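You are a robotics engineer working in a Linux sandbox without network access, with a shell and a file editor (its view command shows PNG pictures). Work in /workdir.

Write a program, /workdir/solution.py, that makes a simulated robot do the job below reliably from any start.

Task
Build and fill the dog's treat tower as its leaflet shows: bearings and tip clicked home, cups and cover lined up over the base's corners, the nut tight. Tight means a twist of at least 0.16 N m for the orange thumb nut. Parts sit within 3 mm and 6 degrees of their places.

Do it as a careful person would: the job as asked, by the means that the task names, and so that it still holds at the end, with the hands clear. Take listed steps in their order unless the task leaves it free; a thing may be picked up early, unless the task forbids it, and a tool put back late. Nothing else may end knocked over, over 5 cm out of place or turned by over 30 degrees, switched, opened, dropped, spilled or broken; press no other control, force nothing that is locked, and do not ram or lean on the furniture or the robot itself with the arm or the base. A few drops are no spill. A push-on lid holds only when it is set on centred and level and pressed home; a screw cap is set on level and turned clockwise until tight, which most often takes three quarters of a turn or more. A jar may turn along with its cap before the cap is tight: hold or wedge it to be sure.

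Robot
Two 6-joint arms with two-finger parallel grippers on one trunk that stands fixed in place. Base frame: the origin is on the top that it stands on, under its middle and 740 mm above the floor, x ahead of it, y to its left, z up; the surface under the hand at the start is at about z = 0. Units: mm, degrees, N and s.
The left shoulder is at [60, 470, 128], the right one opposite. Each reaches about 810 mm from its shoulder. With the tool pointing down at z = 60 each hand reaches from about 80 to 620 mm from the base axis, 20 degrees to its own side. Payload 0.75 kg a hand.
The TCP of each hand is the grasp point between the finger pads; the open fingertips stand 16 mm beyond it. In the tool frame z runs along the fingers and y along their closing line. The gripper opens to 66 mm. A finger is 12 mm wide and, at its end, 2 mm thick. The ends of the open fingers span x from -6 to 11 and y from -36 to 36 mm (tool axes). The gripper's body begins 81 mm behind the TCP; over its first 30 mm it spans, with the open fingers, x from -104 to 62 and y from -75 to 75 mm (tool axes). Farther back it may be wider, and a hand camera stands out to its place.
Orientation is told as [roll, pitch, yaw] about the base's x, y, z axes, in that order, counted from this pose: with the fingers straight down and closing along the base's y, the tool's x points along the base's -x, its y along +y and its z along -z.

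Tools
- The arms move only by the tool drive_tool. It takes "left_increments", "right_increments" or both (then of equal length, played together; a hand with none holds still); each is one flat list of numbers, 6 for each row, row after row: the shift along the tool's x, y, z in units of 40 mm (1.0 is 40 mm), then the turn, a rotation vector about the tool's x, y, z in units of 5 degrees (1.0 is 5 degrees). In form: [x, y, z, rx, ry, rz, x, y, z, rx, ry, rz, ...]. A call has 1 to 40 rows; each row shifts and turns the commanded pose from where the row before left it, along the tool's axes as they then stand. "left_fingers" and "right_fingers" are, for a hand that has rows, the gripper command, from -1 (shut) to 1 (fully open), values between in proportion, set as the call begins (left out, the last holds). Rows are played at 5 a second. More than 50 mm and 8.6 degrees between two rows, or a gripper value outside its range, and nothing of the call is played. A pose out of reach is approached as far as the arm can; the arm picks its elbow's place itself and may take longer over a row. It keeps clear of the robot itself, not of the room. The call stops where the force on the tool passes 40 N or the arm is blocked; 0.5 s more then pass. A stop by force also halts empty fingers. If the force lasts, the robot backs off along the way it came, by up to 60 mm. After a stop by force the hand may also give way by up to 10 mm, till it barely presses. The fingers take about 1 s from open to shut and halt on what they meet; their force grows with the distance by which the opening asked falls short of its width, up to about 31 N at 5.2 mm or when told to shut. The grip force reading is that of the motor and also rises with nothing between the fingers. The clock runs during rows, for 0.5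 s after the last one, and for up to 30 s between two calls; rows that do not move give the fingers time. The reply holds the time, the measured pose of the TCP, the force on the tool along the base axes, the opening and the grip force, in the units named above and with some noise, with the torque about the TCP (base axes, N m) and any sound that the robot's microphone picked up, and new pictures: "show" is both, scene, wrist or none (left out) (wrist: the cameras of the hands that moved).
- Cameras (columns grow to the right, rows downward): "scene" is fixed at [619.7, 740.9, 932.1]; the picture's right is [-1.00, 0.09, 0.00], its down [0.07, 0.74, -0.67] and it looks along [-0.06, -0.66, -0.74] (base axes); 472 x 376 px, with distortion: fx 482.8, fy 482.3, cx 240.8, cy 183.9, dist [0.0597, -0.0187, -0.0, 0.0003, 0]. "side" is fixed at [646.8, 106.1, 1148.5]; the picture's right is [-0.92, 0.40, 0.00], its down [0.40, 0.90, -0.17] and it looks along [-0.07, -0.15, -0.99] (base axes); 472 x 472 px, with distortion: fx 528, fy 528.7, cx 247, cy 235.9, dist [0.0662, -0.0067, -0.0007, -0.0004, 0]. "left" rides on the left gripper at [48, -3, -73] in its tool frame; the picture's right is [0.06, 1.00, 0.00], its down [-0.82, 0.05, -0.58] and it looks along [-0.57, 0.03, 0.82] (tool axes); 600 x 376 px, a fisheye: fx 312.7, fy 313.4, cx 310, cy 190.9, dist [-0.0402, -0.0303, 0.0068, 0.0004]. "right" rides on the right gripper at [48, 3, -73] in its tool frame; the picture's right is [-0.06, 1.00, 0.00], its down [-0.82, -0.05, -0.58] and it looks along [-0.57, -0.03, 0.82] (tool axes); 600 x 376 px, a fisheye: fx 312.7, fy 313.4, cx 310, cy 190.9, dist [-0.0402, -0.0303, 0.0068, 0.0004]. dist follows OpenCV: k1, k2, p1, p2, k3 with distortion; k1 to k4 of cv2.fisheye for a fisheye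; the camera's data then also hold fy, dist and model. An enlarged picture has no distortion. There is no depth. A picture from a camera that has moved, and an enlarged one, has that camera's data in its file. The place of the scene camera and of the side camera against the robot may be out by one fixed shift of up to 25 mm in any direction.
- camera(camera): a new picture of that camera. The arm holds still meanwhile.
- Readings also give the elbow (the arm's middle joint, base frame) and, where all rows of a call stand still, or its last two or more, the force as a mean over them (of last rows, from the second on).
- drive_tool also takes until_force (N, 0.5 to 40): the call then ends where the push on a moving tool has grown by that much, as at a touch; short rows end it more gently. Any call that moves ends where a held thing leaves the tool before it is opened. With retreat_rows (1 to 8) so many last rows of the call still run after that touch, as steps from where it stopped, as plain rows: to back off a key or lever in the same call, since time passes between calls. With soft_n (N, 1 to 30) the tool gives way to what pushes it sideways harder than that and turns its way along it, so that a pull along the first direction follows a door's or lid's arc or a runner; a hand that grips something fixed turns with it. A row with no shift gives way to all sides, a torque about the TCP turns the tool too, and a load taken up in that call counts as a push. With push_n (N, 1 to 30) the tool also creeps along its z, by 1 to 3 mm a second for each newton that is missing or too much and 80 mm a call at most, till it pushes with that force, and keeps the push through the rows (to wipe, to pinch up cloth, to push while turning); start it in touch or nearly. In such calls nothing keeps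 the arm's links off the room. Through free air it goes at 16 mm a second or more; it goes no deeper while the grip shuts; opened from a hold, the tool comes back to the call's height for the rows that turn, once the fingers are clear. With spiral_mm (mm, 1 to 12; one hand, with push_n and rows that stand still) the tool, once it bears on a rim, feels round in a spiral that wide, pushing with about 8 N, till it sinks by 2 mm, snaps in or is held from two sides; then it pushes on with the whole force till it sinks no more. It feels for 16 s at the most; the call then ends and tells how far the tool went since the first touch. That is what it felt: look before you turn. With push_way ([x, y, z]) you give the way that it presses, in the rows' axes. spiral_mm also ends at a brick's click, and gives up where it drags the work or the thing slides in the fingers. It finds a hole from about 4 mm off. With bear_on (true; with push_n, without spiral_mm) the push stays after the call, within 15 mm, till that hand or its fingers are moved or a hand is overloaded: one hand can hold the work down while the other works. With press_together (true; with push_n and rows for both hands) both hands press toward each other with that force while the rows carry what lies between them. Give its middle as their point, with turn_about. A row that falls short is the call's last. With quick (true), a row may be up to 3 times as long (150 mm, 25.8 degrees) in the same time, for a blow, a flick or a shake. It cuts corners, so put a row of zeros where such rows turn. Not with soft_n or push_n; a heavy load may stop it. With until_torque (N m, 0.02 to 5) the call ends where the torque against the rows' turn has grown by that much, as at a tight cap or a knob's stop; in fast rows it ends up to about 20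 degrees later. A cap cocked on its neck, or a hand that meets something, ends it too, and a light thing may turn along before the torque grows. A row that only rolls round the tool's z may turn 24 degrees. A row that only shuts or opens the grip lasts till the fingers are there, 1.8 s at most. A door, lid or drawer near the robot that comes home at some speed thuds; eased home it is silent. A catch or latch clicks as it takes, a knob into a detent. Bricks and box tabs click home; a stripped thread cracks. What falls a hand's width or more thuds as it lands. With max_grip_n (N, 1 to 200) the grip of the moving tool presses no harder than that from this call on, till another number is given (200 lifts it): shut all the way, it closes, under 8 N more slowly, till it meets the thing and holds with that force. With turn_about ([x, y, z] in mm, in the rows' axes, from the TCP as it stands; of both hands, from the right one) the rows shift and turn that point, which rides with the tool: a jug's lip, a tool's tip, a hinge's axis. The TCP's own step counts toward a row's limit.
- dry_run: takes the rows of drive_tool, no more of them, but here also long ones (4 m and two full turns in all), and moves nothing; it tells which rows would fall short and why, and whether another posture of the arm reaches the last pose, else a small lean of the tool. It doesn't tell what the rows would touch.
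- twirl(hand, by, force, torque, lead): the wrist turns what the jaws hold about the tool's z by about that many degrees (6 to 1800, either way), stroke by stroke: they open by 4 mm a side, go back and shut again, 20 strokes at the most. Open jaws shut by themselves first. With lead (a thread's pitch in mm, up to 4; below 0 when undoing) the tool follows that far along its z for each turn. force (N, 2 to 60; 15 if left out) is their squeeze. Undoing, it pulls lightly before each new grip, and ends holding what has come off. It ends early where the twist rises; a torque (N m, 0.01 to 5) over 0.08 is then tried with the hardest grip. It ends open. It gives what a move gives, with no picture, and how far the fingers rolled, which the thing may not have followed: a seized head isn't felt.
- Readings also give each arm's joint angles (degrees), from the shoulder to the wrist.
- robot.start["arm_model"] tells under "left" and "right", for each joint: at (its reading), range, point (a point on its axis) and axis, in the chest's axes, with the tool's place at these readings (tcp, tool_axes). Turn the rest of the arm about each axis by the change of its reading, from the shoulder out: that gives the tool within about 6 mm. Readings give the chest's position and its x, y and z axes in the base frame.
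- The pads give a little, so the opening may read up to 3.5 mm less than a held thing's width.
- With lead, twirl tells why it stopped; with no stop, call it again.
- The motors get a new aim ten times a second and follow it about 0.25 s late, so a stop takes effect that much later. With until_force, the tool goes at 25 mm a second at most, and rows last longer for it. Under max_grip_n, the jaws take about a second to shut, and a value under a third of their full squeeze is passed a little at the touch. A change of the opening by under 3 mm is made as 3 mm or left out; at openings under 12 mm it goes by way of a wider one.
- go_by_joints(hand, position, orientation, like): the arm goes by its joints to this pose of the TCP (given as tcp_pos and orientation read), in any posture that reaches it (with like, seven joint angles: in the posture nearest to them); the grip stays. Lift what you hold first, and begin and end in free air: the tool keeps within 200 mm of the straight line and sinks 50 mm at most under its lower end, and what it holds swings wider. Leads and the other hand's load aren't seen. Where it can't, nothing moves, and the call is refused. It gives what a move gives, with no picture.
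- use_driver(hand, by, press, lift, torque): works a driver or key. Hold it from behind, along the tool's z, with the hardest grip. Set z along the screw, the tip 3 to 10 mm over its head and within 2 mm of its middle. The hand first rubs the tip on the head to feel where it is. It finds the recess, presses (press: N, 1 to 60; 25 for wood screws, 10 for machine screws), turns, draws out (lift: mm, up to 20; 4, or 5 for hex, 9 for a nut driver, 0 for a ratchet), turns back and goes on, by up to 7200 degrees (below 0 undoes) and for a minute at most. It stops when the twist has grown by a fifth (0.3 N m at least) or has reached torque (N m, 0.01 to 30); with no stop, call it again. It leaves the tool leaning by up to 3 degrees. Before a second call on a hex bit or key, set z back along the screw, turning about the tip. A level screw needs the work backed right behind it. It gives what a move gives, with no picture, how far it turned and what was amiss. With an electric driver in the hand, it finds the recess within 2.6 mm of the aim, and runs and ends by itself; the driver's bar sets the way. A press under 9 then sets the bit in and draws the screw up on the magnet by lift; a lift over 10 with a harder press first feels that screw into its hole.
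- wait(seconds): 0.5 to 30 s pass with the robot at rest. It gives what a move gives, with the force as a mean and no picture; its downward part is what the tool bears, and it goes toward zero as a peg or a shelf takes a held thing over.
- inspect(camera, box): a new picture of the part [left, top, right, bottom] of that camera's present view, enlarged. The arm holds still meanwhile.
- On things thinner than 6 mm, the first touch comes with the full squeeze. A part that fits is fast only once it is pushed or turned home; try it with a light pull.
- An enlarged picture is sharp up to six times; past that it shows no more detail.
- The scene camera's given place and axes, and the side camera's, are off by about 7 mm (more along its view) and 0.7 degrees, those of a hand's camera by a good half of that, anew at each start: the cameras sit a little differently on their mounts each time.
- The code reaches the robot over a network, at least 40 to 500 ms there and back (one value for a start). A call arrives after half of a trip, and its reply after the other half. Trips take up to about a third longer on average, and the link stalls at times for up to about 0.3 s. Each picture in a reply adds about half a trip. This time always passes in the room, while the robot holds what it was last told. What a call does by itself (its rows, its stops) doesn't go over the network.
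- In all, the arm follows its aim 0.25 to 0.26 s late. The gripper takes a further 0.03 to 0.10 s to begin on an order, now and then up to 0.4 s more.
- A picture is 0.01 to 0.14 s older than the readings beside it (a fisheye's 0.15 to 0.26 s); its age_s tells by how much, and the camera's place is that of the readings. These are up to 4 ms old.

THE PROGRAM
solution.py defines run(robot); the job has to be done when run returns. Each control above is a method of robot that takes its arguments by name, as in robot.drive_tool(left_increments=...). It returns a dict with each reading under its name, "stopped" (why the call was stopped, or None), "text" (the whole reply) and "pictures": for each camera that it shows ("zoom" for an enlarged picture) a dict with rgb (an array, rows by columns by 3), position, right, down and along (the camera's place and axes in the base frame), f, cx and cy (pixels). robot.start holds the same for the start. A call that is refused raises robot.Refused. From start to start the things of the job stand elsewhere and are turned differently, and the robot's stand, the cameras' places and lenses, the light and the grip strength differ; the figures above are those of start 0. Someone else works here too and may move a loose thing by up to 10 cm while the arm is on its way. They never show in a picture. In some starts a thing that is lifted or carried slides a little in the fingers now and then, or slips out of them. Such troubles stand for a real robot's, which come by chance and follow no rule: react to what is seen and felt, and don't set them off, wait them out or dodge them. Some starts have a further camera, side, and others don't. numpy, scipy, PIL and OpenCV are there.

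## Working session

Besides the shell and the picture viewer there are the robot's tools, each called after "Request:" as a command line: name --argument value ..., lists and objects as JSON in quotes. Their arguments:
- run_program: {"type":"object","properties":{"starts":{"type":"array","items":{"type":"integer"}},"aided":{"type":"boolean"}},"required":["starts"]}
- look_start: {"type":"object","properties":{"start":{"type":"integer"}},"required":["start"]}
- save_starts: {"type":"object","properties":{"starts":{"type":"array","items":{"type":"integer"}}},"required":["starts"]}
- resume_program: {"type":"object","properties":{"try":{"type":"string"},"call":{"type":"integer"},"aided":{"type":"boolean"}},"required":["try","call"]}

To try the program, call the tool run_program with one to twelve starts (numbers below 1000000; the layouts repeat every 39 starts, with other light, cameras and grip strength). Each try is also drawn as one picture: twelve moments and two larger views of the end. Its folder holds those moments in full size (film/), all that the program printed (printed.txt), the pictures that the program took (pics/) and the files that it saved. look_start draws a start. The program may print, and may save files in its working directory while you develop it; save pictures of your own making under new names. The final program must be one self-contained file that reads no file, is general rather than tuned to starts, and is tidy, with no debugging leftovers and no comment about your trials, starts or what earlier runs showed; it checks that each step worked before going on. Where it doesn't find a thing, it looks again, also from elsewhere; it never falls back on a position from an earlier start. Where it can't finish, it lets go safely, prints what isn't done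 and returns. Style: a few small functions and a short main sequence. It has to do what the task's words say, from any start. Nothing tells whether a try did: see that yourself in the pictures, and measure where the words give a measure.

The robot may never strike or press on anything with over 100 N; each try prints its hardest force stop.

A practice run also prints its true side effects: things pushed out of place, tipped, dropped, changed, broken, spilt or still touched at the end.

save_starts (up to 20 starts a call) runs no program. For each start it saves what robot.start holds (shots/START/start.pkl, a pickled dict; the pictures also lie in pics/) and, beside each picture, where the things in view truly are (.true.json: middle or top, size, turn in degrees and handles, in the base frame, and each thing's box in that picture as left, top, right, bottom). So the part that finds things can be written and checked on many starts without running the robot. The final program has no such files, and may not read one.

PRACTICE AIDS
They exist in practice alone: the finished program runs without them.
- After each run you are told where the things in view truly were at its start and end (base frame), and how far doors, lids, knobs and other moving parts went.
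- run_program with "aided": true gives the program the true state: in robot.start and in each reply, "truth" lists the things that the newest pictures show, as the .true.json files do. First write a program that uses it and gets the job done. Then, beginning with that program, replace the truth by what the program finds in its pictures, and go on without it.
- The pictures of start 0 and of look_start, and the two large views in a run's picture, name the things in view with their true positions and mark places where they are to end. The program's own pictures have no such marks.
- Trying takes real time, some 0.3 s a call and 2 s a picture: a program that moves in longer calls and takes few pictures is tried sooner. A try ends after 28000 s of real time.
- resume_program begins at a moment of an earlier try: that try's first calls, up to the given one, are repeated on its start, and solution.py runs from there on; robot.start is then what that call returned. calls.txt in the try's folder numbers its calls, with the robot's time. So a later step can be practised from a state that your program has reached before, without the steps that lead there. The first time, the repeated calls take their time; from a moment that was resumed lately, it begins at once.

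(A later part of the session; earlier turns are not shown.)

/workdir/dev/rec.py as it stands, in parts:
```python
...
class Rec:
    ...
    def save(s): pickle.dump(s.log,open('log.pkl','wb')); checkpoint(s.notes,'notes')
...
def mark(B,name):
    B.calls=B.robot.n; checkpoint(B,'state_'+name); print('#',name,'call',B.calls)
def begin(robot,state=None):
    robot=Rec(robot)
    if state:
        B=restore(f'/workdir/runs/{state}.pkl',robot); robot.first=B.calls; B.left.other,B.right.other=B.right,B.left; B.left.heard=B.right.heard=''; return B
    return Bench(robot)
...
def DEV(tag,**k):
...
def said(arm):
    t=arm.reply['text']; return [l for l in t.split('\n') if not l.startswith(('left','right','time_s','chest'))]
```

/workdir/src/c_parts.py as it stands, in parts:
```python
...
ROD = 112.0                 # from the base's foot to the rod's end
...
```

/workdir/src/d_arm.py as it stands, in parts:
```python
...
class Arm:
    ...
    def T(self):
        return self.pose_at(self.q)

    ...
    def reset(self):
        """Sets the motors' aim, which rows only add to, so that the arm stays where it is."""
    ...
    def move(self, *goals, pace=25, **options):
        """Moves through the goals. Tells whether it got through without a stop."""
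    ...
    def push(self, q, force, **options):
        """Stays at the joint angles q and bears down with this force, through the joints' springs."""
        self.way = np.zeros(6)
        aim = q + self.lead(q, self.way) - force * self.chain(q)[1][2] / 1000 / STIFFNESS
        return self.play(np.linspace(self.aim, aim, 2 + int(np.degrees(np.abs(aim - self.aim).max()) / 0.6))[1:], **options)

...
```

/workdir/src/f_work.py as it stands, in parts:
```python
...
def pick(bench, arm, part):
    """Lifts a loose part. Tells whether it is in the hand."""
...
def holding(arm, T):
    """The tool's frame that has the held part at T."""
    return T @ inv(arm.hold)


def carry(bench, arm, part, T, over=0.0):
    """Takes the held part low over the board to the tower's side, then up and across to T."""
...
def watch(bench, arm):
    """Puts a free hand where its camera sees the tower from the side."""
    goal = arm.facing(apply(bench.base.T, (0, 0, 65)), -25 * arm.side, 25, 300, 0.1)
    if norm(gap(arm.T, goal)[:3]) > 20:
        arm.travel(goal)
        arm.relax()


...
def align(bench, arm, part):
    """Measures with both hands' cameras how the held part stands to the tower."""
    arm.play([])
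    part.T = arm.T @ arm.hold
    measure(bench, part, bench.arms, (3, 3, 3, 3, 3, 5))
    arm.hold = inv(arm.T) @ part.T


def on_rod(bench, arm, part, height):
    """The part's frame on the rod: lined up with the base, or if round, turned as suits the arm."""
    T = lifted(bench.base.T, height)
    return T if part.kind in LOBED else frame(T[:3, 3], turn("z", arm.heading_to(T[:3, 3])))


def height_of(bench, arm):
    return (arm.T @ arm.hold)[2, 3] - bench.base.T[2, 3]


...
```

```bash
cd /workdir; cat src/f_work.py dev/x6.py dev/rec.py dev/lib.py dev/calls.py dev/build.py
```

```text
# ---------------------------------------------------------------- handling the parts

PINCH = np.array([10.0, 0.0, TIP])      # between the corners of the fingers that are lowest when they lean
LOW = 38.0                              # a height of a carried part's foot that clears the loose ones
# for each kind: where the fingers' corners take it, its width there, the grip's force and the tool's lean
GRIPS = {"bearing": ((0, 0, 1), 22, 200, 40), "nut": ((0, 0, 3), 29.8, 200, 43), "tip": ((0, 0, 3), 17.9, 200, 40),
         "cover": ((-KNOB, 0, 6), 13.6, 200, 28), **dict.fromkeys(TIERS, ((-CUP, 0, 3), 41.9, 200, 30)),
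         **dict.fromkeys(TREATS, ((0, 0, 4), 22.2, 4, 43))}


def pinching(place, heading, lean):
    axes = hand_axes(heading, lean)
    return frame(place - axes @ PINCH, axes)


def grasp_of(arm, part):
    """The tool's frame for taking a part. A round one is taken from one side, to keep the wrist bent."""
    spot, _, _, lean = GRIPS[part.kind]
    if part.kind in LOBED:
        yaw = wrapped(yaw_of(part.T), 120)
        part.T, heading = part.T @ frame(axes=turn("z", yaw - yaw_of(part.T))), 30 - yaw / 2
    else:
        swing = np.interp(norm((part.middle - arm.points[0])[:2]), (480, 620), (35, 0))
        part.T, heading = frame(part.T[:3, 3], turn("z", arm.heading_to(part.middle) - swing * arm.side)), 0
    return part.T @ pinching(spot, heading, lean)


def sight(bench, arm, part):
    """Takes a close look at a loose part and puts it where the hand sees it. Tells whether it is there."""
    view = bench.hand_view(arm, outline_of([part], 15))
    seen = Part(part.kind, best_match(view, part.kind, part.T, 12, 10)[1])
    seen.doubt = (4, 4, 1, 0, 0, 5 * (part.kind in LOBED))
    score = fit([(view, seen.shape, seen)], (5, 3, 2, 1.5, 1, 0.7))[0]
    DEV('sight', view=view, part=seen, was=part.T, score=score)
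    if score > 0.25:
        part.T = seen.T
    return score > 0.25


def pick(bench, arm, part):
    """Lifts a loose part. Tells whether it is in the hand."""
    spot, width, force, _ = GRIPS[part.kind]
    arm.fingers(width + 14, still=1)
    arm.travel(lifted(grasp_of(arm, part), 40))
    arm.reset()
    if not sight(bench, arm, part):
        return False
    goal = grasp_of(arm, part)
    arm.move(lifted(goal, 15), goal, pace=6)
    DEV('down', arm=arm, goal=goal)
    if abs(arm.fingers(0, force, 7) - width + 1) > 3:
        DEV('missed', arm=arm, goal=goal)
        arm.fingers(width + 14)
        arm.move(lifted(goal, 40), pace=10)
        return False
    DEV('shut', arm=arm, goal=goal)
    arm.hold = inv(arm.T) @ part.T
    arm.hold[1, 3] -= apply(arm.hold, spot)[1]
    arm.move(lifted(arm.T, LOW - part.T[2, 3]), pace=8)
    return True


def holding(arm, T):
    """The tool's frame that has the held part at T."""
    return T @ inv(arm.hold)


def carry(bench, arm, part, T, over=0.0):
    """Takes the held part low over the board to the tower's side, then up and across to T."""
    radius = 85 + part.shape.radius
    gate = apply(bench.base.T, radius * turn("z", 110 if arm.side > 0 else -80)[:, 0])
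    top = max(over, T[2, 3])
    stops = [(*gate[:2], LOW), (*gate[:2], top), (*T[:2, 3], top), T[:3, 3]]
    arm.move(*(holding(arm, frame(stop, T[:3, :3])) for stop in stops), pace=25)


def let_go(arm, spread=8):
    arm.hold = None
    arm.fingers(arm.width + spread, still=4)


def watch(bench, arm):
    """Puts a free hand where its camera sees the tower from the side."""
    goal = arm.facing(apply(bench.base.T, (0, 0, 65)), -25 * arm.side, 25, 300, 0.1)
    if norm(gap(arm.T, goal)[:3]) > 20:
        arm.travel(goal)
        arm.relax()


def measure(bench, part, arms, doubt):
    """Fits a part at the tower, and the tiers' turns, to pictures from these hands. Returns its best score."""
    sights = []
    for arm in arms:
        arm.play([])
        whole, near = bench.hand_views(arm, outline_of(bench.tower, 10), outline_of([part], 10))
        whole.pose.doubt = (2, 2, 2, 0.3, 0.3, 0.3)
        sights += [(whole, each.shape, each) for each in bench.tower if each is not part and each.kind in LOBED]
        sights.insert(0, (near, part.shape, part))
    for each in bench.tower[1:]:
        each.doubt = (0, 0, 0, 0, 0, 3 * (each.kind in LOBED))
    was = part.T
    part.doubt = doubt[:5] + (doubt[5] * (part.kind in LOBED),)
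    scores = fit(sights, (5, 4, 3, 2, 1.5, 1, 0.7, 0.7))
    DEV('align', sights=sights, was=was, scores=scores, part=part, arms=bench.arms)
    part.doubt = FIXED
    return max(scores[:len(arms)])


def align(bench, arm, part):
    """Measures with both hands' cameras how the held part stands to the tower."""
    arm.play([])
    part.T = arm.T @ arm.hold
    measure(bench, part, bench.arms, (3, 3, 3, 3, 3, 5))
    arm.hold = inv(arm.T) @ part.T


def on_rod(bench, arm, part, height):
    """The part's frame on the rod: lined up with the base, or if round, turned as suits the arm."""
    T = lifted(bench.base.T, height)
    return T if part.kind in LOBED else frame(T[:3, 3], turn("z", arm.heading_to(T[:3, 3])))


def height_of(bench, arm):
    return (arm.T @ arm.hold)[2, 3] - bench.base.T[2, 3]


def thread(bench, arm, part):
    """Brings the held part over the rod's end and starts it down the rod."""
    carry(bench, arm, part, on_rod(bench, arm, part, ROD + 10))
    arm.reset()
    for attempt in range(8):
        align(bench, arm, part)
        if height_of(bench, arm) < ROD - 2.5:
            return
        for height in (ROD + 10, ROD + 4, ROD - 5)[attempt == 0:]:
            arm.move(holding(arm, on_rod(bench, arm, part, height)), pace=3)
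        DEV('peck', arm=arm, goal=holding(arm, on_rod(bench, arm, part, height)))
    raise Trouble(f"the {part.kind} part doesn't go on the rod")


def press(bench, arm, height, width):
    """Presses with the fingers' corners on what is on the rod at that height. Tells whether it snapped in."""
    top = pinching(apply(bench.base.T, (0, 0, height)), arm.heading_to(bench.base.middle), 40)
    arm.move(lifted(top, 12), pace=8)
    arm.fingers(width)
    arm.move(lifted(top, -1), pace=3)
    DEV('touch', arm=arm, goal=top)
    q = arm.q
    for force in (12, 18, 24, 29, 34):
        if "snap" in arm.heard or not arm.push(q, force, still=3):
            break
        DEV('push%d' % force, arm=arm, goal=top)
    arm.relax()
    arm.move(lifted(top, 12), pace=5)
    return "snap" in arm.heard


def withdraw(arm):
    arm.move(lifted(arm.T, 12), backed(lifted(arm.T, 20), 70), pace=12)


# ---------------------------------------------------------------- the leaflet's steps

def relocate(bench, arm, part):
    """Looks for a part round where it was last known, then all over the board."""
    known = [each for each in bench.loose + bench.tower if each is not part]
    arm.travel(arm.facing(np.r_[part.middle[:2], BOARD], 0, 8, 250), still=2)
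    view = bench.hand_view(arm)
    found = share_out(candidates(view, part.kind, bench.strip, known), [part.kind])
    DEV('pic', view=view)
    bench.loose.remove(part)
    found = found or bench.search(arm, [part.kind])
    if not found:
        raise Trouble(f"the {part.kind} part is not to be found")
    DEV('found', at=found[0].T[:3, 3], score=found[0].score)
    bench.loose += found


def deliver(bench, arm, kind, put, *where):
    """Fetches a part of this kind and has it put in its place, over again if it is missed or slips."""
    for _ in range(6):
        part = min((part for part in bench.loose if part.kind == kind), key=lambda part: norm(part.middle - bench.base.middle))
        watch(bench, arm.other)
        try:
            if pick(bench, arm, part):
                put(bench, arm, part, *where)
                bench.loose.remove(part)
                return
        except Slipped as slip:
            part.T = slip.args[0]
            DEV('SLIP', kind=kind, at=part.T[:3, 3] - bench.base.T[:3, 3])
        relocate(bench, arm, part)
    raise Trouble(f"the {kind} part can't be brought to the tower")


def stack(bench, arm, part, height):
    """Puts a tier or the cover on the rod, lined up with the base."""
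    thread(bench, arm, part)
    arm.move(holding(arm, on_rod(bench, arm, part, height + 7)), pace=5)
    align(bench, arm, part)
    arm.move(holding(arm, on_rod(bench, arm, part, height - 1)), pace=3)
    let_go(arm)
    withdraw(arm)
    watch(bench, arm)
    part.T = on_rod(bench, arm, part, height)
    bench.tower.append(part)
    measure(bench, part, bench.arms, (1, 1, 2, 1, 1, 5))


def seat_bearing(bench, arm, part, height):
    """Puts a bearing on the rod and clicks it into the top tier."""
    thread(bench, arm, part)
    arm.heard = ""
    arm.move(holding(arm, on_rod(bench, arm, part, height + 4)), pace=5)
    let_go(arm, 5)
    print("snap", press(bench, arm, height + 7, 12))
    withdraw(arm)
    part.T = on_rod(bench, arm, part, height)
    measure(bench, part, bench.arms, (0.3, 0.3, 2, 0, 0, 0))


def fill(bench, arm, part, corner):
    """Puts a treat into the top tier's cup over one of the base's corners."""
    tier = bench.tower[-1]
    cup = apply(tier.T, turn("z", corner) @ (CUP, 0, 0))
    behind_rod = abs(wrapped(corner - arm.heading_to(cup))) < 45
    cup[2] = max(cup[2] + 17, behind_rod * (BOARD + ROD - 76))
    T = frame(cup, turn("z", corner + yaw_of(tier.T) if behind_rod else arm.heading_to(cup)))
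    carry(bench, arm, part, lifted(T, 14), behind_rod * (BOARD + ROD + 10))
    arm.move(holding(arm, T), pace=4)
    DEV('cup', arm=arm, goal=holding(arm, T))
    let_go(arm, 5)
    arm.move(arm.raised(arm.T), pace=20)
    DEV('pic', view=bench.hand_view(arm.other, outline_of([tier], 10)))
def run(robot):
    B=begin(robot,'023_start4/state_liver180')
    try:
        for level,(tier,treat) in enumerate(zip(TIERS,TREATS)):
            if level==0: continue
            h=BASE_TOP+level*TIER_PITCH
            deliver(B,B.right,tier,stack,h); mark(B,tier)
            deliver(B,B.left,'bearing',seat_bearing,h+SEAT); mark(B,'bearing%d'%level)
            for c in (-60,60,180): deliver(B,B.left,treat,fill,c)
            mark(B,treat)
        deliver(B,B.right,'cover',stack,BASE_TOP+3*TIER_PITCH); mark(B,'cover')
    finally: B.robot.save()
import pickle,time,os
np.set_printoptions(precision=2,suppress=True,linewidth=170)
class Rec:
    """dev: records every call"""
    def __init__(s,robot): s.r=robot; s.start=robot.start; s.Refused=robot.Refused; s.log=[('start',{},robot.start)]; s.first=0; s.notes=[]
    def __getattr__(s,n):
        f=getattr(s.r,n)
        def g(**k):
            r=f(**k); s.log.append((n,k,r)); return r
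        return g
    def save(s): pickle.dump(s.log,open('log.pkl','wb')); checkpoint(s.notes,'notes')
    @property
    def n(s): return s.first+len(s.log)-1
def checkpoint(B,name):
    class P(pickle.Pickler):
        def persistent_id(s,o):
            if isinstance(o,Rec) or type(o).__name__=='Replay': return ('robot',0)
            if isinstance(o,type) and globals().get(o.__name__) is o and o.__module__==Rec.__module__: return ('cls',o.__name__)
            if isinstance(o,Shape):
                k=[k for k,v in SHAPES.items() if v is o]; return ('shape',k[0] if k else 'rod')
    with open(f'{name}.pkl','wb') as f: P(f).dump(B)
def restore(path,robot=None):
    class U(pickle.Unpickler):
        def persistent_load(s,p): return robot if p[0]=='robot' else globals()[p[1]] if p[0]=='cls' else SHAPES[p[1]]
    return U(open(path,'rb')).load()
def mark(B,name):
    B.calls=B.robot.n; checkpoint(B,'state_'+name); print('#',name,'call',B.calls)
def begin(robot,state=None):
    robot=Rec(robot)
    if state:
        B=restore(f'/workdir/runs/{state}.pkl',robot); robot.first=B.calls; B.left.other,B.right.other=B.right,B.left; B.left.heard=B.right.heard=''; return B
    return Bench(robot)
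import copy
DEVLOG=[]
def DEV(tag,**k):
    if tag=='sight':
        print('sight',k['part'].kind,'%.2f'%k['score'],gap(k['was'],k['part'].T)*[1,1,1,57,57,57]); shot(tag,[(k['view'],k['part'].shape,k['part'])])
    elif tag=='align':
        print('align',k['part'].kind,np.array(k['scores'][:2]),gap(k['was'],k['part'].T)*[1,1,1,57,57,57]); shot(tag,k['sights'])
    elif tag=='pic': DEVLOG.append(tag); cv2.imwrite('d%03d_pic.jpg'%len(DEVLOG),k['view'].picture['rgb'][...,::-1])
    elif tag in ('down','shut') and norm(apply(k['arm'].T,PINCH)-apply(k['goal'],PINCH))<2.5: pass
    elif 'goal' in k:
        a=k['arm']; print(tag,'off',apply(a.T,PINCH)-apply(k['goal'],PINCH),'w',a.width,'F',a.force,' '.join(said(a)))
    else: print(tag,k)
def shot(tag,sights):
    ims=[]
    for view in {id(s[0]):s[0] for s in sights}.values():
        im=np.ascontiguousarray(view.picture['rgb'][...,::-1])
        for v,shape,pose in sights:
            if v is view:
                P,n,k=edge_points(view,shape,pose.T)
                for u,kk in zip(view.project(apply(pose.T,P)),k): cv2.circle(im,tuple(np.round(u*16).astype(int)),16,(255,0,255) if kk else (0,255,0),-1,cv2.LINE_AA,4)
        ims.append(im)
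    H=max(i.shape[0] for i in ims);W=max(i.shape[1] for i in ims)
    ims=[cv2.copyMakeBorder(i,0,H-i.shape[0],0,W-i.shape[1],0) for i in ims]
    if len(ims)>1 and len(ims)%2: ims.append(ims[0]*0)
    DEVLOG.append(tag); cv2.imwrite('d%03d_%s.jpg'%(len(DEVLOG),tag),np.vstack([np.hstack(ims[k:k+2]) for k in range(0,len(ims),2)]))
_move=Arm.move
def _logged(self,*goals,**k):
    q0=self.q.copy(); r=_move(self,*goals,**k)
    if hasattr(self.robot,'notes'): self.robot.notes.append((self.name,q0,self.aim.copy(),self.q.copy(),self.way.copy(),self.force,self.solve(goals[-1],self.q),k))
    return r
Arm.move=_logged
def said(arm):
    t=arm.reply['text']; return [l for l in t.split('\n') if not l.startswith(('left','right','time_s','chest'))]
import sys,glob,pickle,json,os
for _f in sorted(glob.glob('/workdir/src/[a-y]_*.py')): exec(compile(open(_f).read(),_f,'exec'))
np.set_printoptions(precision=2,suppress=True,linewidth=170)
def load(png):
    p=json.load(open(png[:-4]+'.json'))
    p={k:(np.array(v,float) if isinstance(v,list) else v) for k,v in p.items()}
    p['rgb']=cv2.imread(png)[...,::-1].copy(); return p
def overlay(view,items,txt='',sc=1):
    im=cv2.resize(np.clip(view.rgb[...,::-1],0,255).astype(np.uint8),None,fx=sc,fy=sc,interpolation=cv2.INTER_CUBIC)
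    for shape,T in items:
        P,n,k=edge_points(view,shape,T)
        for u,kk in zip((view.project(apply(T,P))+0.5)*sc-0.5,k): cv2.circle(im,tuple(np.round(u*16).astype(int)),16,(255,0,255) if kk else (0,255,0),-1,cv2.LINE_AA,4)
    cv2.putText(im,txt,(4,14),0,0.5,(0,0,255),1); return im
def sheet(ims,cols,out='/tmp/a.png',sc=1):
    ims=[cv2.resize(i,None,fx=sc,fy=sc,interpolation=cv2.INTER_AREA) for i in ims]
    H=max(i.shape[0] for i in ims);W=max(i.shape[1] for i in ims)
    ims=[cv2.copyMakeBorder(i,0,H-i.shape[0],0,W-i.shape[1],0) for i in ims]
    while len(ims)%cols: ims.append(ims[0]*0)
    cv2.imwrite(out,np.vstack([np.hstack(ims[k:k+cols]) for k in range(0,len(ims),cols)]))
def world(s=0):
    o=np.array([-50,-50,0.]) if s%39 in (22,33,36) else np.zeros(3)
    B=[('teal',(613,-170,9)),('pink',(613,-315,9)),('yellow',(467,-315,9)),('cover',(467,-170,9)),('base',(505,-10,9)),('nut',(615,105,9)),('tip',(550,105,9))]+[('bearing',(430,y,15)) for y in (180,240,300)]
    for i,y in enumerate((195,255,315)):
        for j,x in enumerate((515,570,625)): B.append((('oat','spinach','liver')[(i+j)%3],(x,y,10.5)))
    return [(n,frame(o+p)) for n,p in B]
class Rb:
    def __init__(self,s): self.start=pickle.load(open(f'/workdir/shots/{s}/start.pkl','rb'))
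class Replay:
    """returns recorded pictures in order; moves teleport to the readings before the next picture"""
    Refused=RuntimeError
    def __init__(s,run):
        s.log=pickle.load(open(f'/workdir/runs/{run}/log.pkl','rb')); s.start=last=s.log[0][2]; s.pics=[]; s.i=0
        for n,k,r in s.log[1:]:
            if n in ('camera','inspect'): s.pics.append((r,last))
            elif 'left_tcp_pos' in r: last=r
        s.pics.append((None,last))
    def drive_tool(s,**k): return {**s.pics[s.i][1],'stopped':None}
    go_by_joints=wait=drive_tool
    def camera(s,**k): s.i+=1; return s.pics[s.i-1][0]
    inspect=camera
exec(open('/workdir/dev/rec.py').read())
Arm.reset=lambda s:(setattr(s,'way',np.zeros(6)),setattr(s,'aim',s.q+s.lead(s.q,np.zeros(6))))
def aims_of(run,name,s=4):
    """replays the commanded pose of one arm: yields (i,call,kwargs,reply,aim,q)"""
    A=Arm(Rb(s),name); T=None
    for i,(n,k,r) in enumerate(pickle.load(open(f'/workdir/runs/{run}/log.pkl','rb'))):
        if n=='go_by_joints' and k['hand']==name: T=frame(k['position'],turn('xyz',*k['orientation'])@FINGERS_DOWN)
        elif n=='drive_tool' and name+'_increments' in k and T is not None:
            for row in np.reshape(k[name+'_increments'],(-1,6)): T=T@frame(row[:3]*40,cv2.Rodrigues(np.radians(row[3:]*5))[0])
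        else: continue
        A.note(r); yield i,n,k,r,A.solve(T,A.q,lambda q:A.chain(q)[0]),A.q,A
        if r['stopped']: T=None
import sys,pickle,numpy as np
np.set_printoptions(precision=1,suppress=True,linewidth=200)
L=pickle.load(open(f'/workdir/runs/{sys.argv[1]}/log.pkl','rb'))
a,b=(int(x) for x in sys.argv[2:4]) if len(sys.argv)>3 else (1,len(L))
for i,(n,k,r) in list(enumerate(L))[a:b]:
    if 'left_width' not in r: print(i,n,k.get('camera')); continue
    s='left' if ('left_increments' in k or k.get('hand')=='left') else 'right'
    t=[l for l in r['text'].split('\n') if not l.startswith(('left','right','time_s','chest','stops so far'))]
    print(i,n[:5],s[0],len(k.get(s+'_increments',[]))//6,r['time_s'],np.array(r[s+'_tcp_pos']),'w',r[s+'_width'],r[s+'_grip_force'],'F',np.array(r[s+'_force']),' | '.join(t)[:260])
import sys,glob
# build.py main.py  -> solution.py = src/[a-y]_*.py + main
s=''.join(open(f).read() for f in sorted(glob.glob('/workdir/src/[a-y]_*.py')))+''.join(open(f).read() for f in sys.argv[1:])
open('/workdir/solution.py','w').write(s); compile(s,'s','exec')
```

View /workdir/start0/pics/000_scene.png

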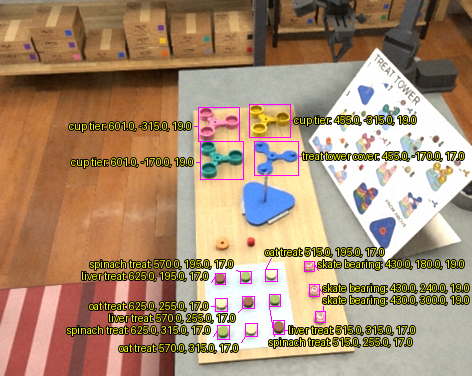

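```bash
cd /workdir; ls runs/025_start4 | head -100; ls runs/006_start4/pics | head -60
```

```text
calls.txt
d001_sight.jpg
d002_align.jpg
d003_align.jpg
d004_align.jpg
d005_align.jpg
d006_align.jpg
d007_sight.jpg
d008_align.jpg
d009_align.jpg
d010_align.jpg
d011_sight.jpg
d012_pic.jpg
d013_sight.jpg
d014_pic.jpg
d015_sight.jpg
d016_pic.jpg
d017_sight.jpg
d018_align.jpg
d019_align.jpg
d020_align.jpg
d021_align.jpg
d022_sight.jpg
d023_align.jpg
d024_align.jpg
d025_align.jpg
d026_sight.jpg
d027_pic.jpg
d028_sight.jpg
d029_pic.jpg
d030_sight.jpg
d031_pic.jpg
d032_sight.jpg
d033_align.jpg
d034_align.jpg
d035_align.jpg
d036_align.jpg
film
film.png
log.pkl
notes.pkl
pics
printed.txt
solution.py
state_bearing1.pkl
state_bearing2.pkl
state_cover.pkl
state_oat.pkl
state_pink.pkl
state_spinach.pkl
state_yellow.pkl
000_left.json
000_left.png
000_right.json
000_right.png
000_scene.json
000_scene.png
000_side.json
000_side.png
003_right.json
003_right.png
005_zoom.json
005_zoom.png
008_right.json
008_right.png
010_zoom.json
010_zoom.png
013_right.json
013_right.png
015_zoom.json
015_zoom.png
018_right.json
018_right.png
020_zoom.json
020_zoom.png
023_right.json
023_right.png
025_zoom.json
025_zoom.png
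028_right.json
028_right.png
030_zoom.json
030_zoom.png
033_right.json
033_right.png
035_zoom.json
035_zoom.png
038_right.json
038_right.png
040_zoom.json
040_zoom.png
043_right.json
043_right.png
044_zoom.json
044_zoom.png
048_right.json
048_right.png
049_zoom.json
049_zoom.png
053_right.json
053_right.png
054_zoom.json
054_zoom.png
059_left.json
059_left.png
060_zoom.json
060_zoom.png
064_left.json
064_left.png
065_zoom.json
065_zoom.png
```

View /workdir/runs/025_start4/d036_align.jpg

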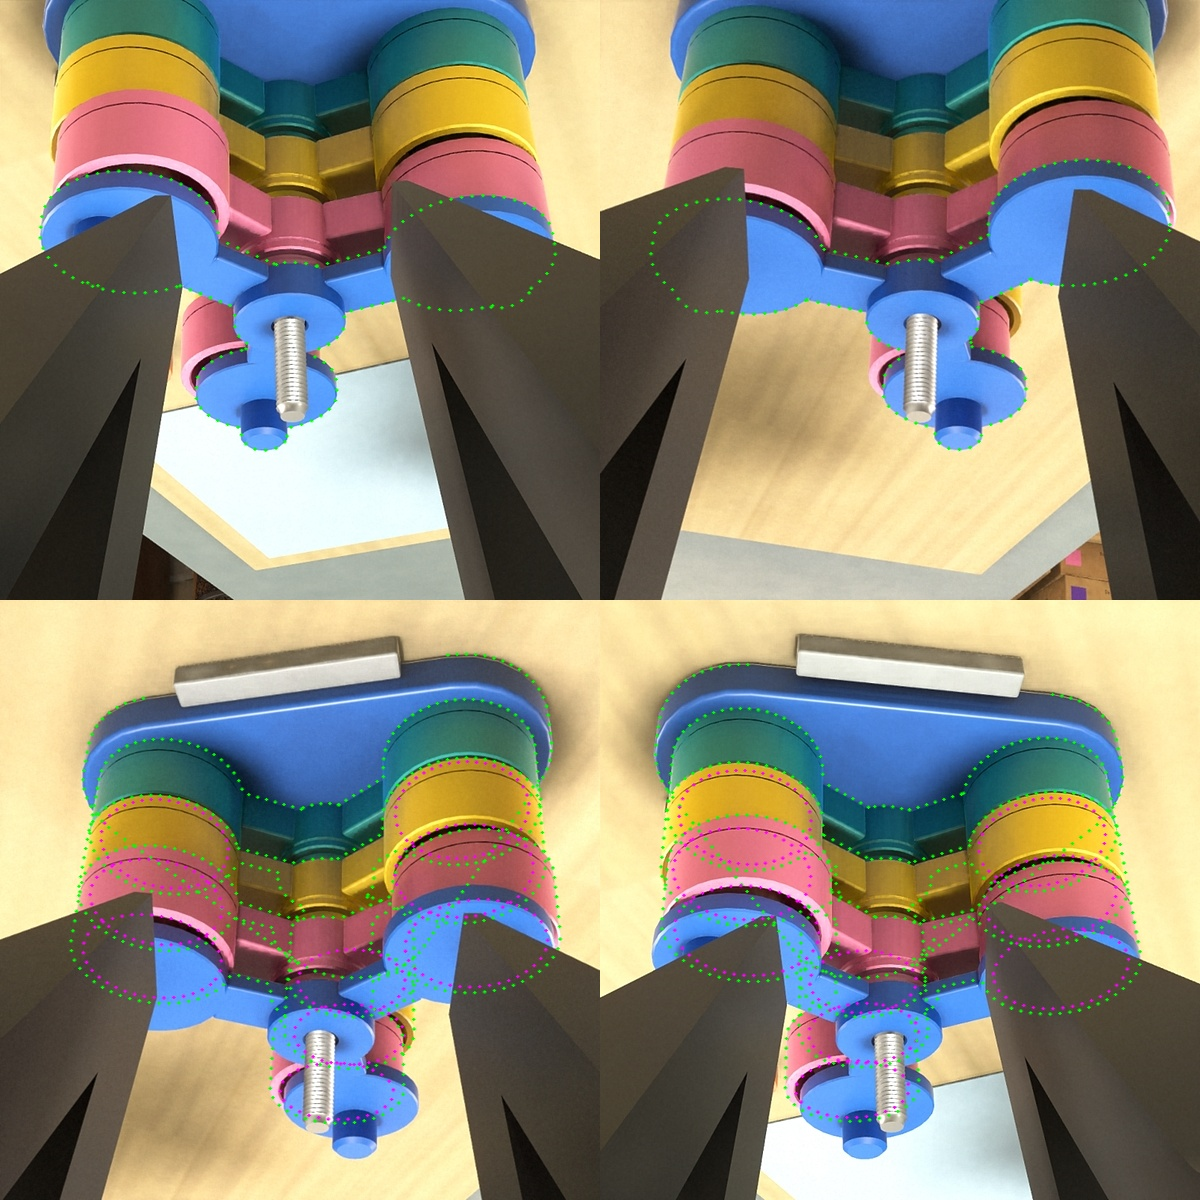

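```bash
cd /workdir; cat runs/025_start4/printed.txt | cut -c1-200 | tail -70; tail -5 runs/025_start4/calls.txt
```

```text
sight yellow 0.49 [-0.49 -0.27  0.19  0.    0.   -0.08]
align yellow [0.48 0.28] [ 0.29 -0.39  0.11  0.01  0.01  0.37]
peck off [0.7  0.31 2.36] w 40.7 F [-0.1  2.   6.1] 
align yellow [0.46 0.29] [-0.15 -0.13  0.15  0.06 -0.07 -0.08]
peck off [ 0.27 -0.19 -0.39] w 40.7 F [0.6 0.1 1.1] 
align yellow [0.49 0.28] [ 0.21 -0.44 -0.82 -0.08  0.05 -0.01]
align yellow [0.47 0.35] [-0.36 -0.06 -0.87 -0.01 -0.11 -0.05]
align yellow [0.26 0.26] [-0.2  -0.56 -0.19  0.08  0.03  0.02]
# yellow call 218
sight bearing 1.00 [4.74 3.11 1.81 0.   0.   0.  ]
align bearing [0.4 1. ] [ 0.27 -0.79 -0.9   0.96  0.44 -0.  ]
peck off [ 0.58  0.12 -1.55] w 20.9 F [0.1 0.3 0.4] 
align bearing [0.45 1.  ] [-0.4  -0.46 -0.12 -0.18  0.47 -0.  ]
touch off [ 0.65 -0.89  2.07] w 11.9 F [0.6 0.6 5.8] 
push12 off [ 0.54 -0.78  1.56] w 11.9 F [ 1.9 -2.2 12.5] 
push18 off [ 0.31 -0.55  1.17] w 11.9 F [ 2.  -2.6 17. ] 
push24 off [ 0.19 -0.47 -0.02] w 11.9 F [ 3.9 -5.1 23.8] heard: snap
snap True
align bearing [0.83 0.85] [-0.26 -0.19  0.14  0.    0.    0.  ]
# bearing1 call 260
sight spinach 0.62 [ 0.18 -0.13  3.12  0.    0.    0.  ]
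cup off [-1.29  0.07 -2.51] w 21.4 F [-2.   1.8  1.3] 
sight spinach 0.54 [0.68 1.12 3.15 0.   0.   0.  ]
cup off [-0.57  0.31 -1.79] w 21.4 F [0.8 0.8 1.8] 
sight spinach 0.52 [1.27 0.31 2.93 0.   0.   0.  ]
cup off [-0.66 -0.69 -0.39] w 21.6 F [-0.3 -0.8  1.4] 
# spinach call 296
sight pink 0.58 [-0.67  0.39  0.04  0.    0.   -0.05]
align pink [0.49 0.38] [ 0.09 -1.54 -0.36  0.48 -0.07 -0.41]
peck off [-0.16  0.12 -1.67] w 40.8 F [ 0.7 -0.3  1.5] 
align pink [0.49 0.4 ] [-0.06 -0.08 -0.59 -0.04  0.13 -0.04]
align pink [0.13 0.13] [-1.6  -2.35  0.85 -2.02  0.19 -2.18]
align pink [0.41 0.34] [ 0.05 -0.52 -0.17  0.2  -0.06 -4.97]
# pink call 342
sight bearing 1.00 [-1.64  1.23  1.54  0.    0.    0.  ]
align bearing [0.4 1. ] [-1.08 -1.9  -0.4   0.94  0.76 -0.  ]
peck off [-0.2  -0.18 -0.44] w 20.3 F [ 1.1 -0.7  1.9] 
align bearing [0.42 1.  ] [-0.28 -0.18 -0.63 -0.39  0.13  0.  ]
touch off [ 1.01 -0.29  1.9 ] w 12.3 F [0.4 1.2 4.4] 
push12 off [ 1.04 -0.27  1.41] w 12.3 F [ 2.5 -2.7 13.6] 
push18 off [0.83 0.4  1.01] w 12.3 F [-1.4  0.8 16.4] 
push24 off [1.26 0.28 0.28] w 12.3 F [ 0.3 -2.3 23.5] heard: snap
snap True
align bearing [0.83 0.84] [ 0.02 -0.45  0.13  0.    0.    0.  ]
# bearing2 call 384
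sight oat 0.52 [-1.37  0.64  4.75  0.    0.    0.  ]
cup off [ 0.65 -0.47  2.31] w 21.4 F [ 1.7 -2.3  1.7] 
sight oat 0.59 [-1.44 -1.01  3.86  0.    0.    0.  ]
cup off [ 0.06 -0.47 -0.82] w 21.5 F [0.2 0.4 1.6] 
sight oat 0.54 [-0.22  1.56  4.53  0.    0.    0.  ]
cup off [ 0.01 -0.24  0.36] w 21.5 F [ 0.8 -0.3  0.9] 
# oat call 420
sight cover 0.80 [-0.56  0.14  0.97  0.    0.    0.03]
align cover [0.51 0.55] [-0.19 -1.21 -0.94  0.26 -0.12  0.57]
peck off [ 0.19 -0.02 -1.53] w 12.6 F [1.1 3.3 2.2] 
align cover [0.5  0.56] [ 0.01 -0.2  -0.3  -0.13  0.07 -0.16]
align cover [0.52 0.56] [ 0.2  -0.95  0.08  0.2  -1.12 -0.66]
align cover [0.62 0.59] [-0.03 -0.23  0.08  0.18  0.11  0.35]
# cover call 466
462 710.1 s inspect
463 710.4 s inspect
464 711.3 s drive_tool
465 711.4 s inspect
466 711.6 s inspect
```

```bash
cd /workdir; cat > dev/x8.py <<'EOF'
def run(robot):
    B=begin(robot,'025_start4/state_cover')
    try:
        arm=B.left; part=next(p for p in B.loose if p.kind=='nut')
        watch(B,B.right)
        print(pick(B,arm,part))
        carry(B,arm,part,on_rod(B,arm,part,ROD+10)); arm.reset()
        align(B,arm,part); print('h',height_of(B,arm))
        mark(B,'nut_over')
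        for h in (ROD+4,ROD-5):
            arm.move(holding(arm,on_rod(B,arm,part,h)),pace=3)
        DEV('peck', arm=arm, goal=holding(arm, on_rod(B, arm, part, h)))
        align(B,arm,part); print('h',height_of(B,arm), part.T[:3,3]-B.base.T[:3,3])
        arm.push(arm.q,6,still=3); print(arm.force,said(arm))
        align(B,arm,part); print('h',height_of(B,arm), part.T[:3,3]-B.base.T[:3,3])
        mark(B,'nut_on')
    finally: B.robot.save()
EOF
python3 dev/build.py dev/rec.py dev/x8.py
```

```text
(no output)
```

Request:
resume_program --try "025_start4" --call 466

```text
start 4: the program ran to its end; ended at 746 s after 33 calls; force stops 0; side effects: tower nut is still touched; picture: runs/026_start4/film.png
truly, at the start (base frame, mm): cup tier middle [601.0, -170.0, 19.0], turned 90.0 degrees; liver treat middle [625.0, 195.0, 17.0], turned 90.0 degrees; liver treat middle [570.0, 255.0, 17.0], turned 140.0 degrees; liver treat middle [515.0, 315.0, 17.0], turned -170.0 degrees; cup tier middle [455.0, -315.0, 19.0], turned 90.0 degrees; spinach treat middle [570.0, 195.0, 17.0], turned 115.0 degrees; spinach treat middle [515.0, 255.0, 17.0], turned 165.0 degrees; spinach treat middle [625.0, 315.0, 17.0], turned -145.0 degrees; cup tier middle [601.0, -315.0, 19.0], turned 90.0 degrees; oat treat middle [515.0, 195.0, 17.0], turned 140.0 degrees; oat treat middle [625.0, 255.0, 17.0], turned -170.0 degrees; oat treat middle [570.0, 315.0, 17.0], turned -120.0 degrees; treat tower cover middle [455.0, -170.0, 17.0], turned 90.0 degrees; skate bearing middle [430.0, 180.0, 19.0], turned 90.0 degrees; skate bearing middle [430.0, 240.0, 19.0], turned 90.0 degrees; skate bearing middle [430.0, 300.0, 19.0], turned 90.0 degrees
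truly, at the end (base frame, mm): cup tier middle [494.0, -8.0, 31.0], turned 90.0 degrees; liver treat middle [533.0, -52.0, 32.0], turned 60.0 degrees; liver treat middle [527.0, 35.0, 32.0], turned 139.0 degrees; liver treat middle [455.0, -7.0, 32.0], turned -159.0 degrees; cup tier middle [494.0, -8.0, 52.0], turned 90.0 degrees; spinach treat middle [530.0, -51.0, 53.0], turned 99.0 degrees; spinach treat middle [527.0, 33.0, 53.0], turned -180.0 degrees; spinach treat middle [459.0, -10.0, 53.0], turned -168.0 degrees; cup tier middle [494.0, -7.0, 73.0], turned 85.0 degrees; oat treat middle [525.0, -55.0, 74.0], turned 127.0 degrees; oat treat middle [533.0, 29.0, 74.0], turned 177.0 degrees; oat treat middle [461.0, -7.0, 74.0], turned -127.0 degrees; treat tower cover middle [494.0, -5.0, 92.0], turned 75.0 degrees; skate bearing middle [506.0, -8.0, 39.0], turned 118.0 degrees; skate bearing middle [505.0, -8.0, 60.0], turned 111.0 degrees; skate bearing middle [506.0, -8.0, 81.0], turned 99.0 degrees
sight nut 0.72 [-0.48  0.93  2.01  0.    0.    0.  ]
True
align nut [0.5  0.83] [-0.73 -1.99 -0.61  0.13  0.32  0.  ]
h 120.03007133363764
# nut_over call 482
peck off [-0.07 -0.17 -1.15] w 28.4 F [ 0.  -0.4  1.4] 
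align nut [0.51 0.86] [-0.33 -0.35 -0.58 -0.22 -0.46  0.  ]
h 104.9526115663922 [ -0.44  -0.47 104.95]
[ 3.8 -4.   2.7] []
align nut [0.51 0.86] [ 0.04 -0.17 -0.05  0.15  0.03 -0.  ]
h 103.00994542807949 [ -0.59  -0.23 103.01]
# nut_on call 499
```

```bash
cd /workdir; ls runs/026_start4; python3 dev/calls.py 026_start4
```

```text
calls.txt
d001_sight.jpg
d002_align.jpg
d003_align.jpg
d004_align.jpg
film
film.png
log.pkl
notes.pkl
pics
printed.txt
solution.py
state_nut_on.pkl
state_nut_over.pkl
1 drive l 2 712.5 [450.4 153.2 210.7] w 43.5 0.1 F [-1.8  1.7 -1.8] 
2 drive l 15 716.1 [615.8 108.6  68.6] w 43.5 0.1 F [-0.2 -0.2  0.9] 
3 go_by l 0 717.0 [615.5 108.7  68.2] w 43.5 0.1 F [ 1.3 -0.9 -1. ] 
4 inspect left
5 drive l 10 720.0 [612.1 109.2  31.3] w 43.5 0.1 F [0.3 0.9 1.1] 
6 drive l 9 722.5 [611.9 109.3  30.8] w 28.4 28.2 F [ 4.  -2.4  0.3] 
7 drive l 6 724.3 [611.6 109.7  57.3] w 28.4 27.8 F [ 1.9 -1.8 -1.9] 
8 drive l 20 729.0 [501.5  -6.6 149.7] w 28.4 28.2 F [-4.   4.4 -1. ] 
9 go_by l 0 729.9 [501.1  -6.2 149.7] w 28.4 27.9 F [-2.6  2.4 -1.5] 
10 drive l 1 730.7 [501.1  -6.3 149.8] w 28.4 27.7 F [-0.4  1.2 -1.7] 
11 drive l 1 731.5 [501.1  -6.3 149.9] w 28.4 28.0 F [-0.1  1.8 -1.2] 
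12 inspect left
13 inspect left
14 drive r 1 732.8 [ 450.9 -162.8  198.4] w 20.7 0.1 F [ 0.3 -0.1  1.4] 
15 inspect right
16 inspect right
17 drive l 4 735.4 [501.4  -5.  143.3] w 28.4 28.3 F [ 4.8 -6.  -0.6] 
18 drive l 5 737.1 [502.7  -4.3 135.7] w 28.4 28.7 F [ 0.  -0.4  1.4] 
19 drive l 1 737.9 [502.7  -4.3 135.4] w 28.4 27.8 F [ 0.5 -0.6  1.4] 
20 drive l 1 738.8 [502.7  -4.3 135.2] w 28.4 27.9 F [-0.5 -0.3  2.1] 
21 inspect left
22 inspect left
23 drive r 1 740.0 [ 450.8 -162.6  198.6] w 20.7 0.0 F [-0.2  0.5  1.7] 
24 inspect right
25 inspect right
26 drive l 4 742.6 [502.6  -4.  133.4] w 28.4 28.2 F [ 3.8 -4.   2.7] 
27 drive l 1 743.4 [502.5  -3.9 133.3] w 28.4 27.9 F [ 3.5 -2.7  2.8] 
28 drive l 1 744.2 [502.5  -3.9 133.1] w 28.4 27.7 F [ 3.  -2.7  1.9] 
29 inspect left
30 inspect left
31 drive r 1 745.5 [ 450.7 -162.5  198.7] w 20.7 0.0 F [0.7 0.5 0. ] 
32 inspect right
33 inspect right
```

View /workdir/runs/026_start4/d004_align.jpg

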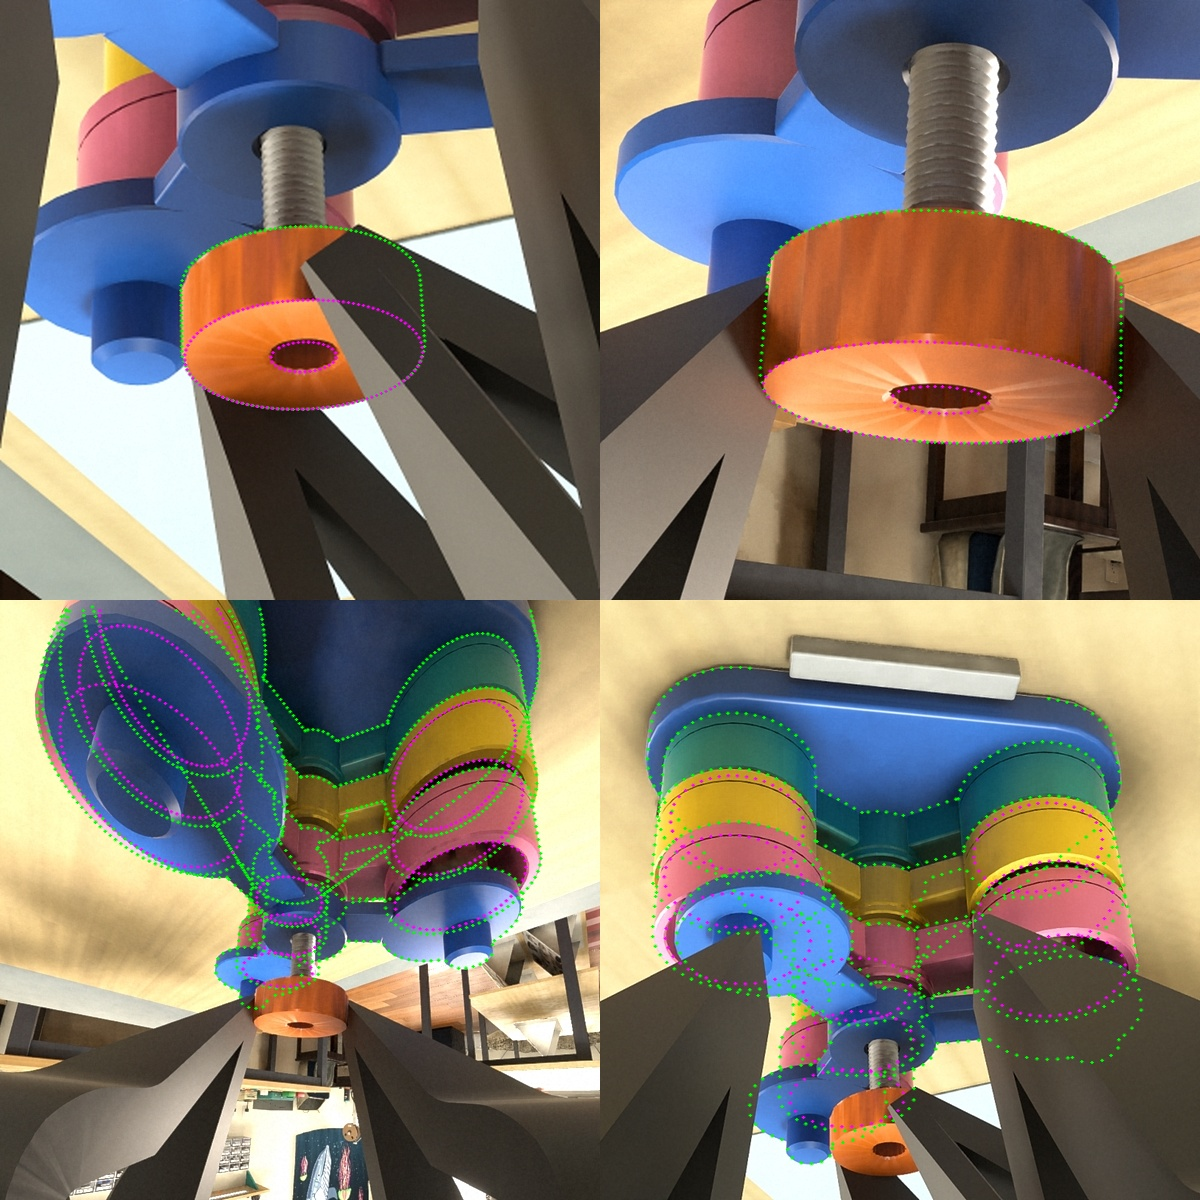

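View /workdir/runs/026_start4/d002_align.jpg

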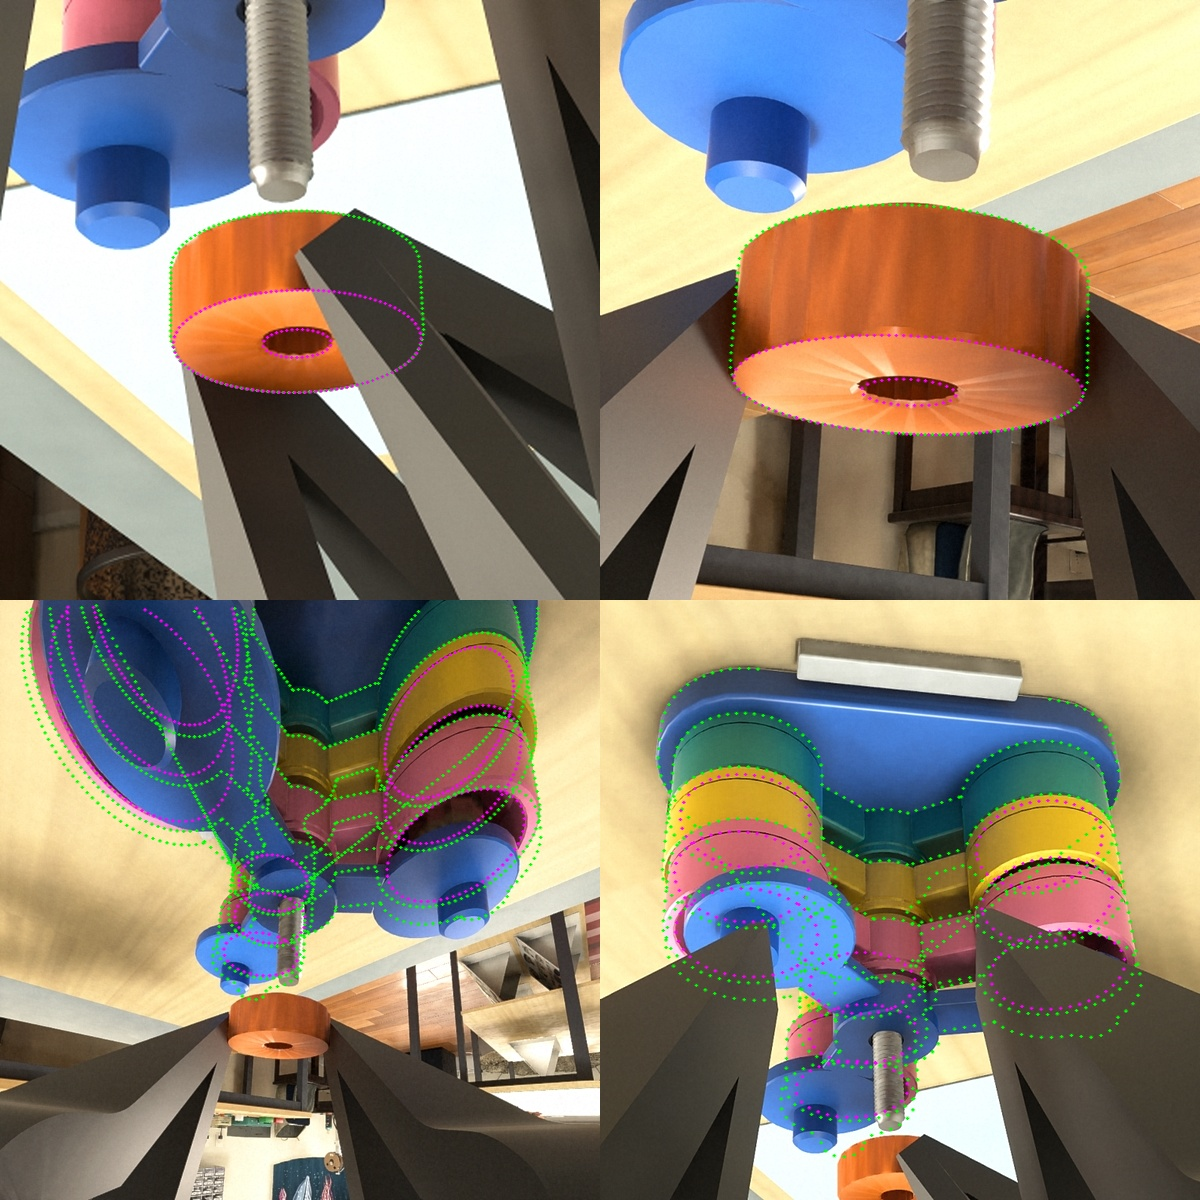

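```bash
cd /workdir; ls runs/026_start4/film; python3 - <<'EOF'
import cv2,glob,numpy as np
fs=sorted(glob.glob('runs/026_start4/film/*.png'))
print(cv2.imread(fs[0]).shape)
EOF
```

```text
00_277s.png
01_309s.png
02_326s.png
03_361s.png
04_402s.png
05_452s.png
06_476s.png
07_528s.png
08_588s.png
09_654s.png
10_689s.png
11_746s.png
(400, 640, 3)
```

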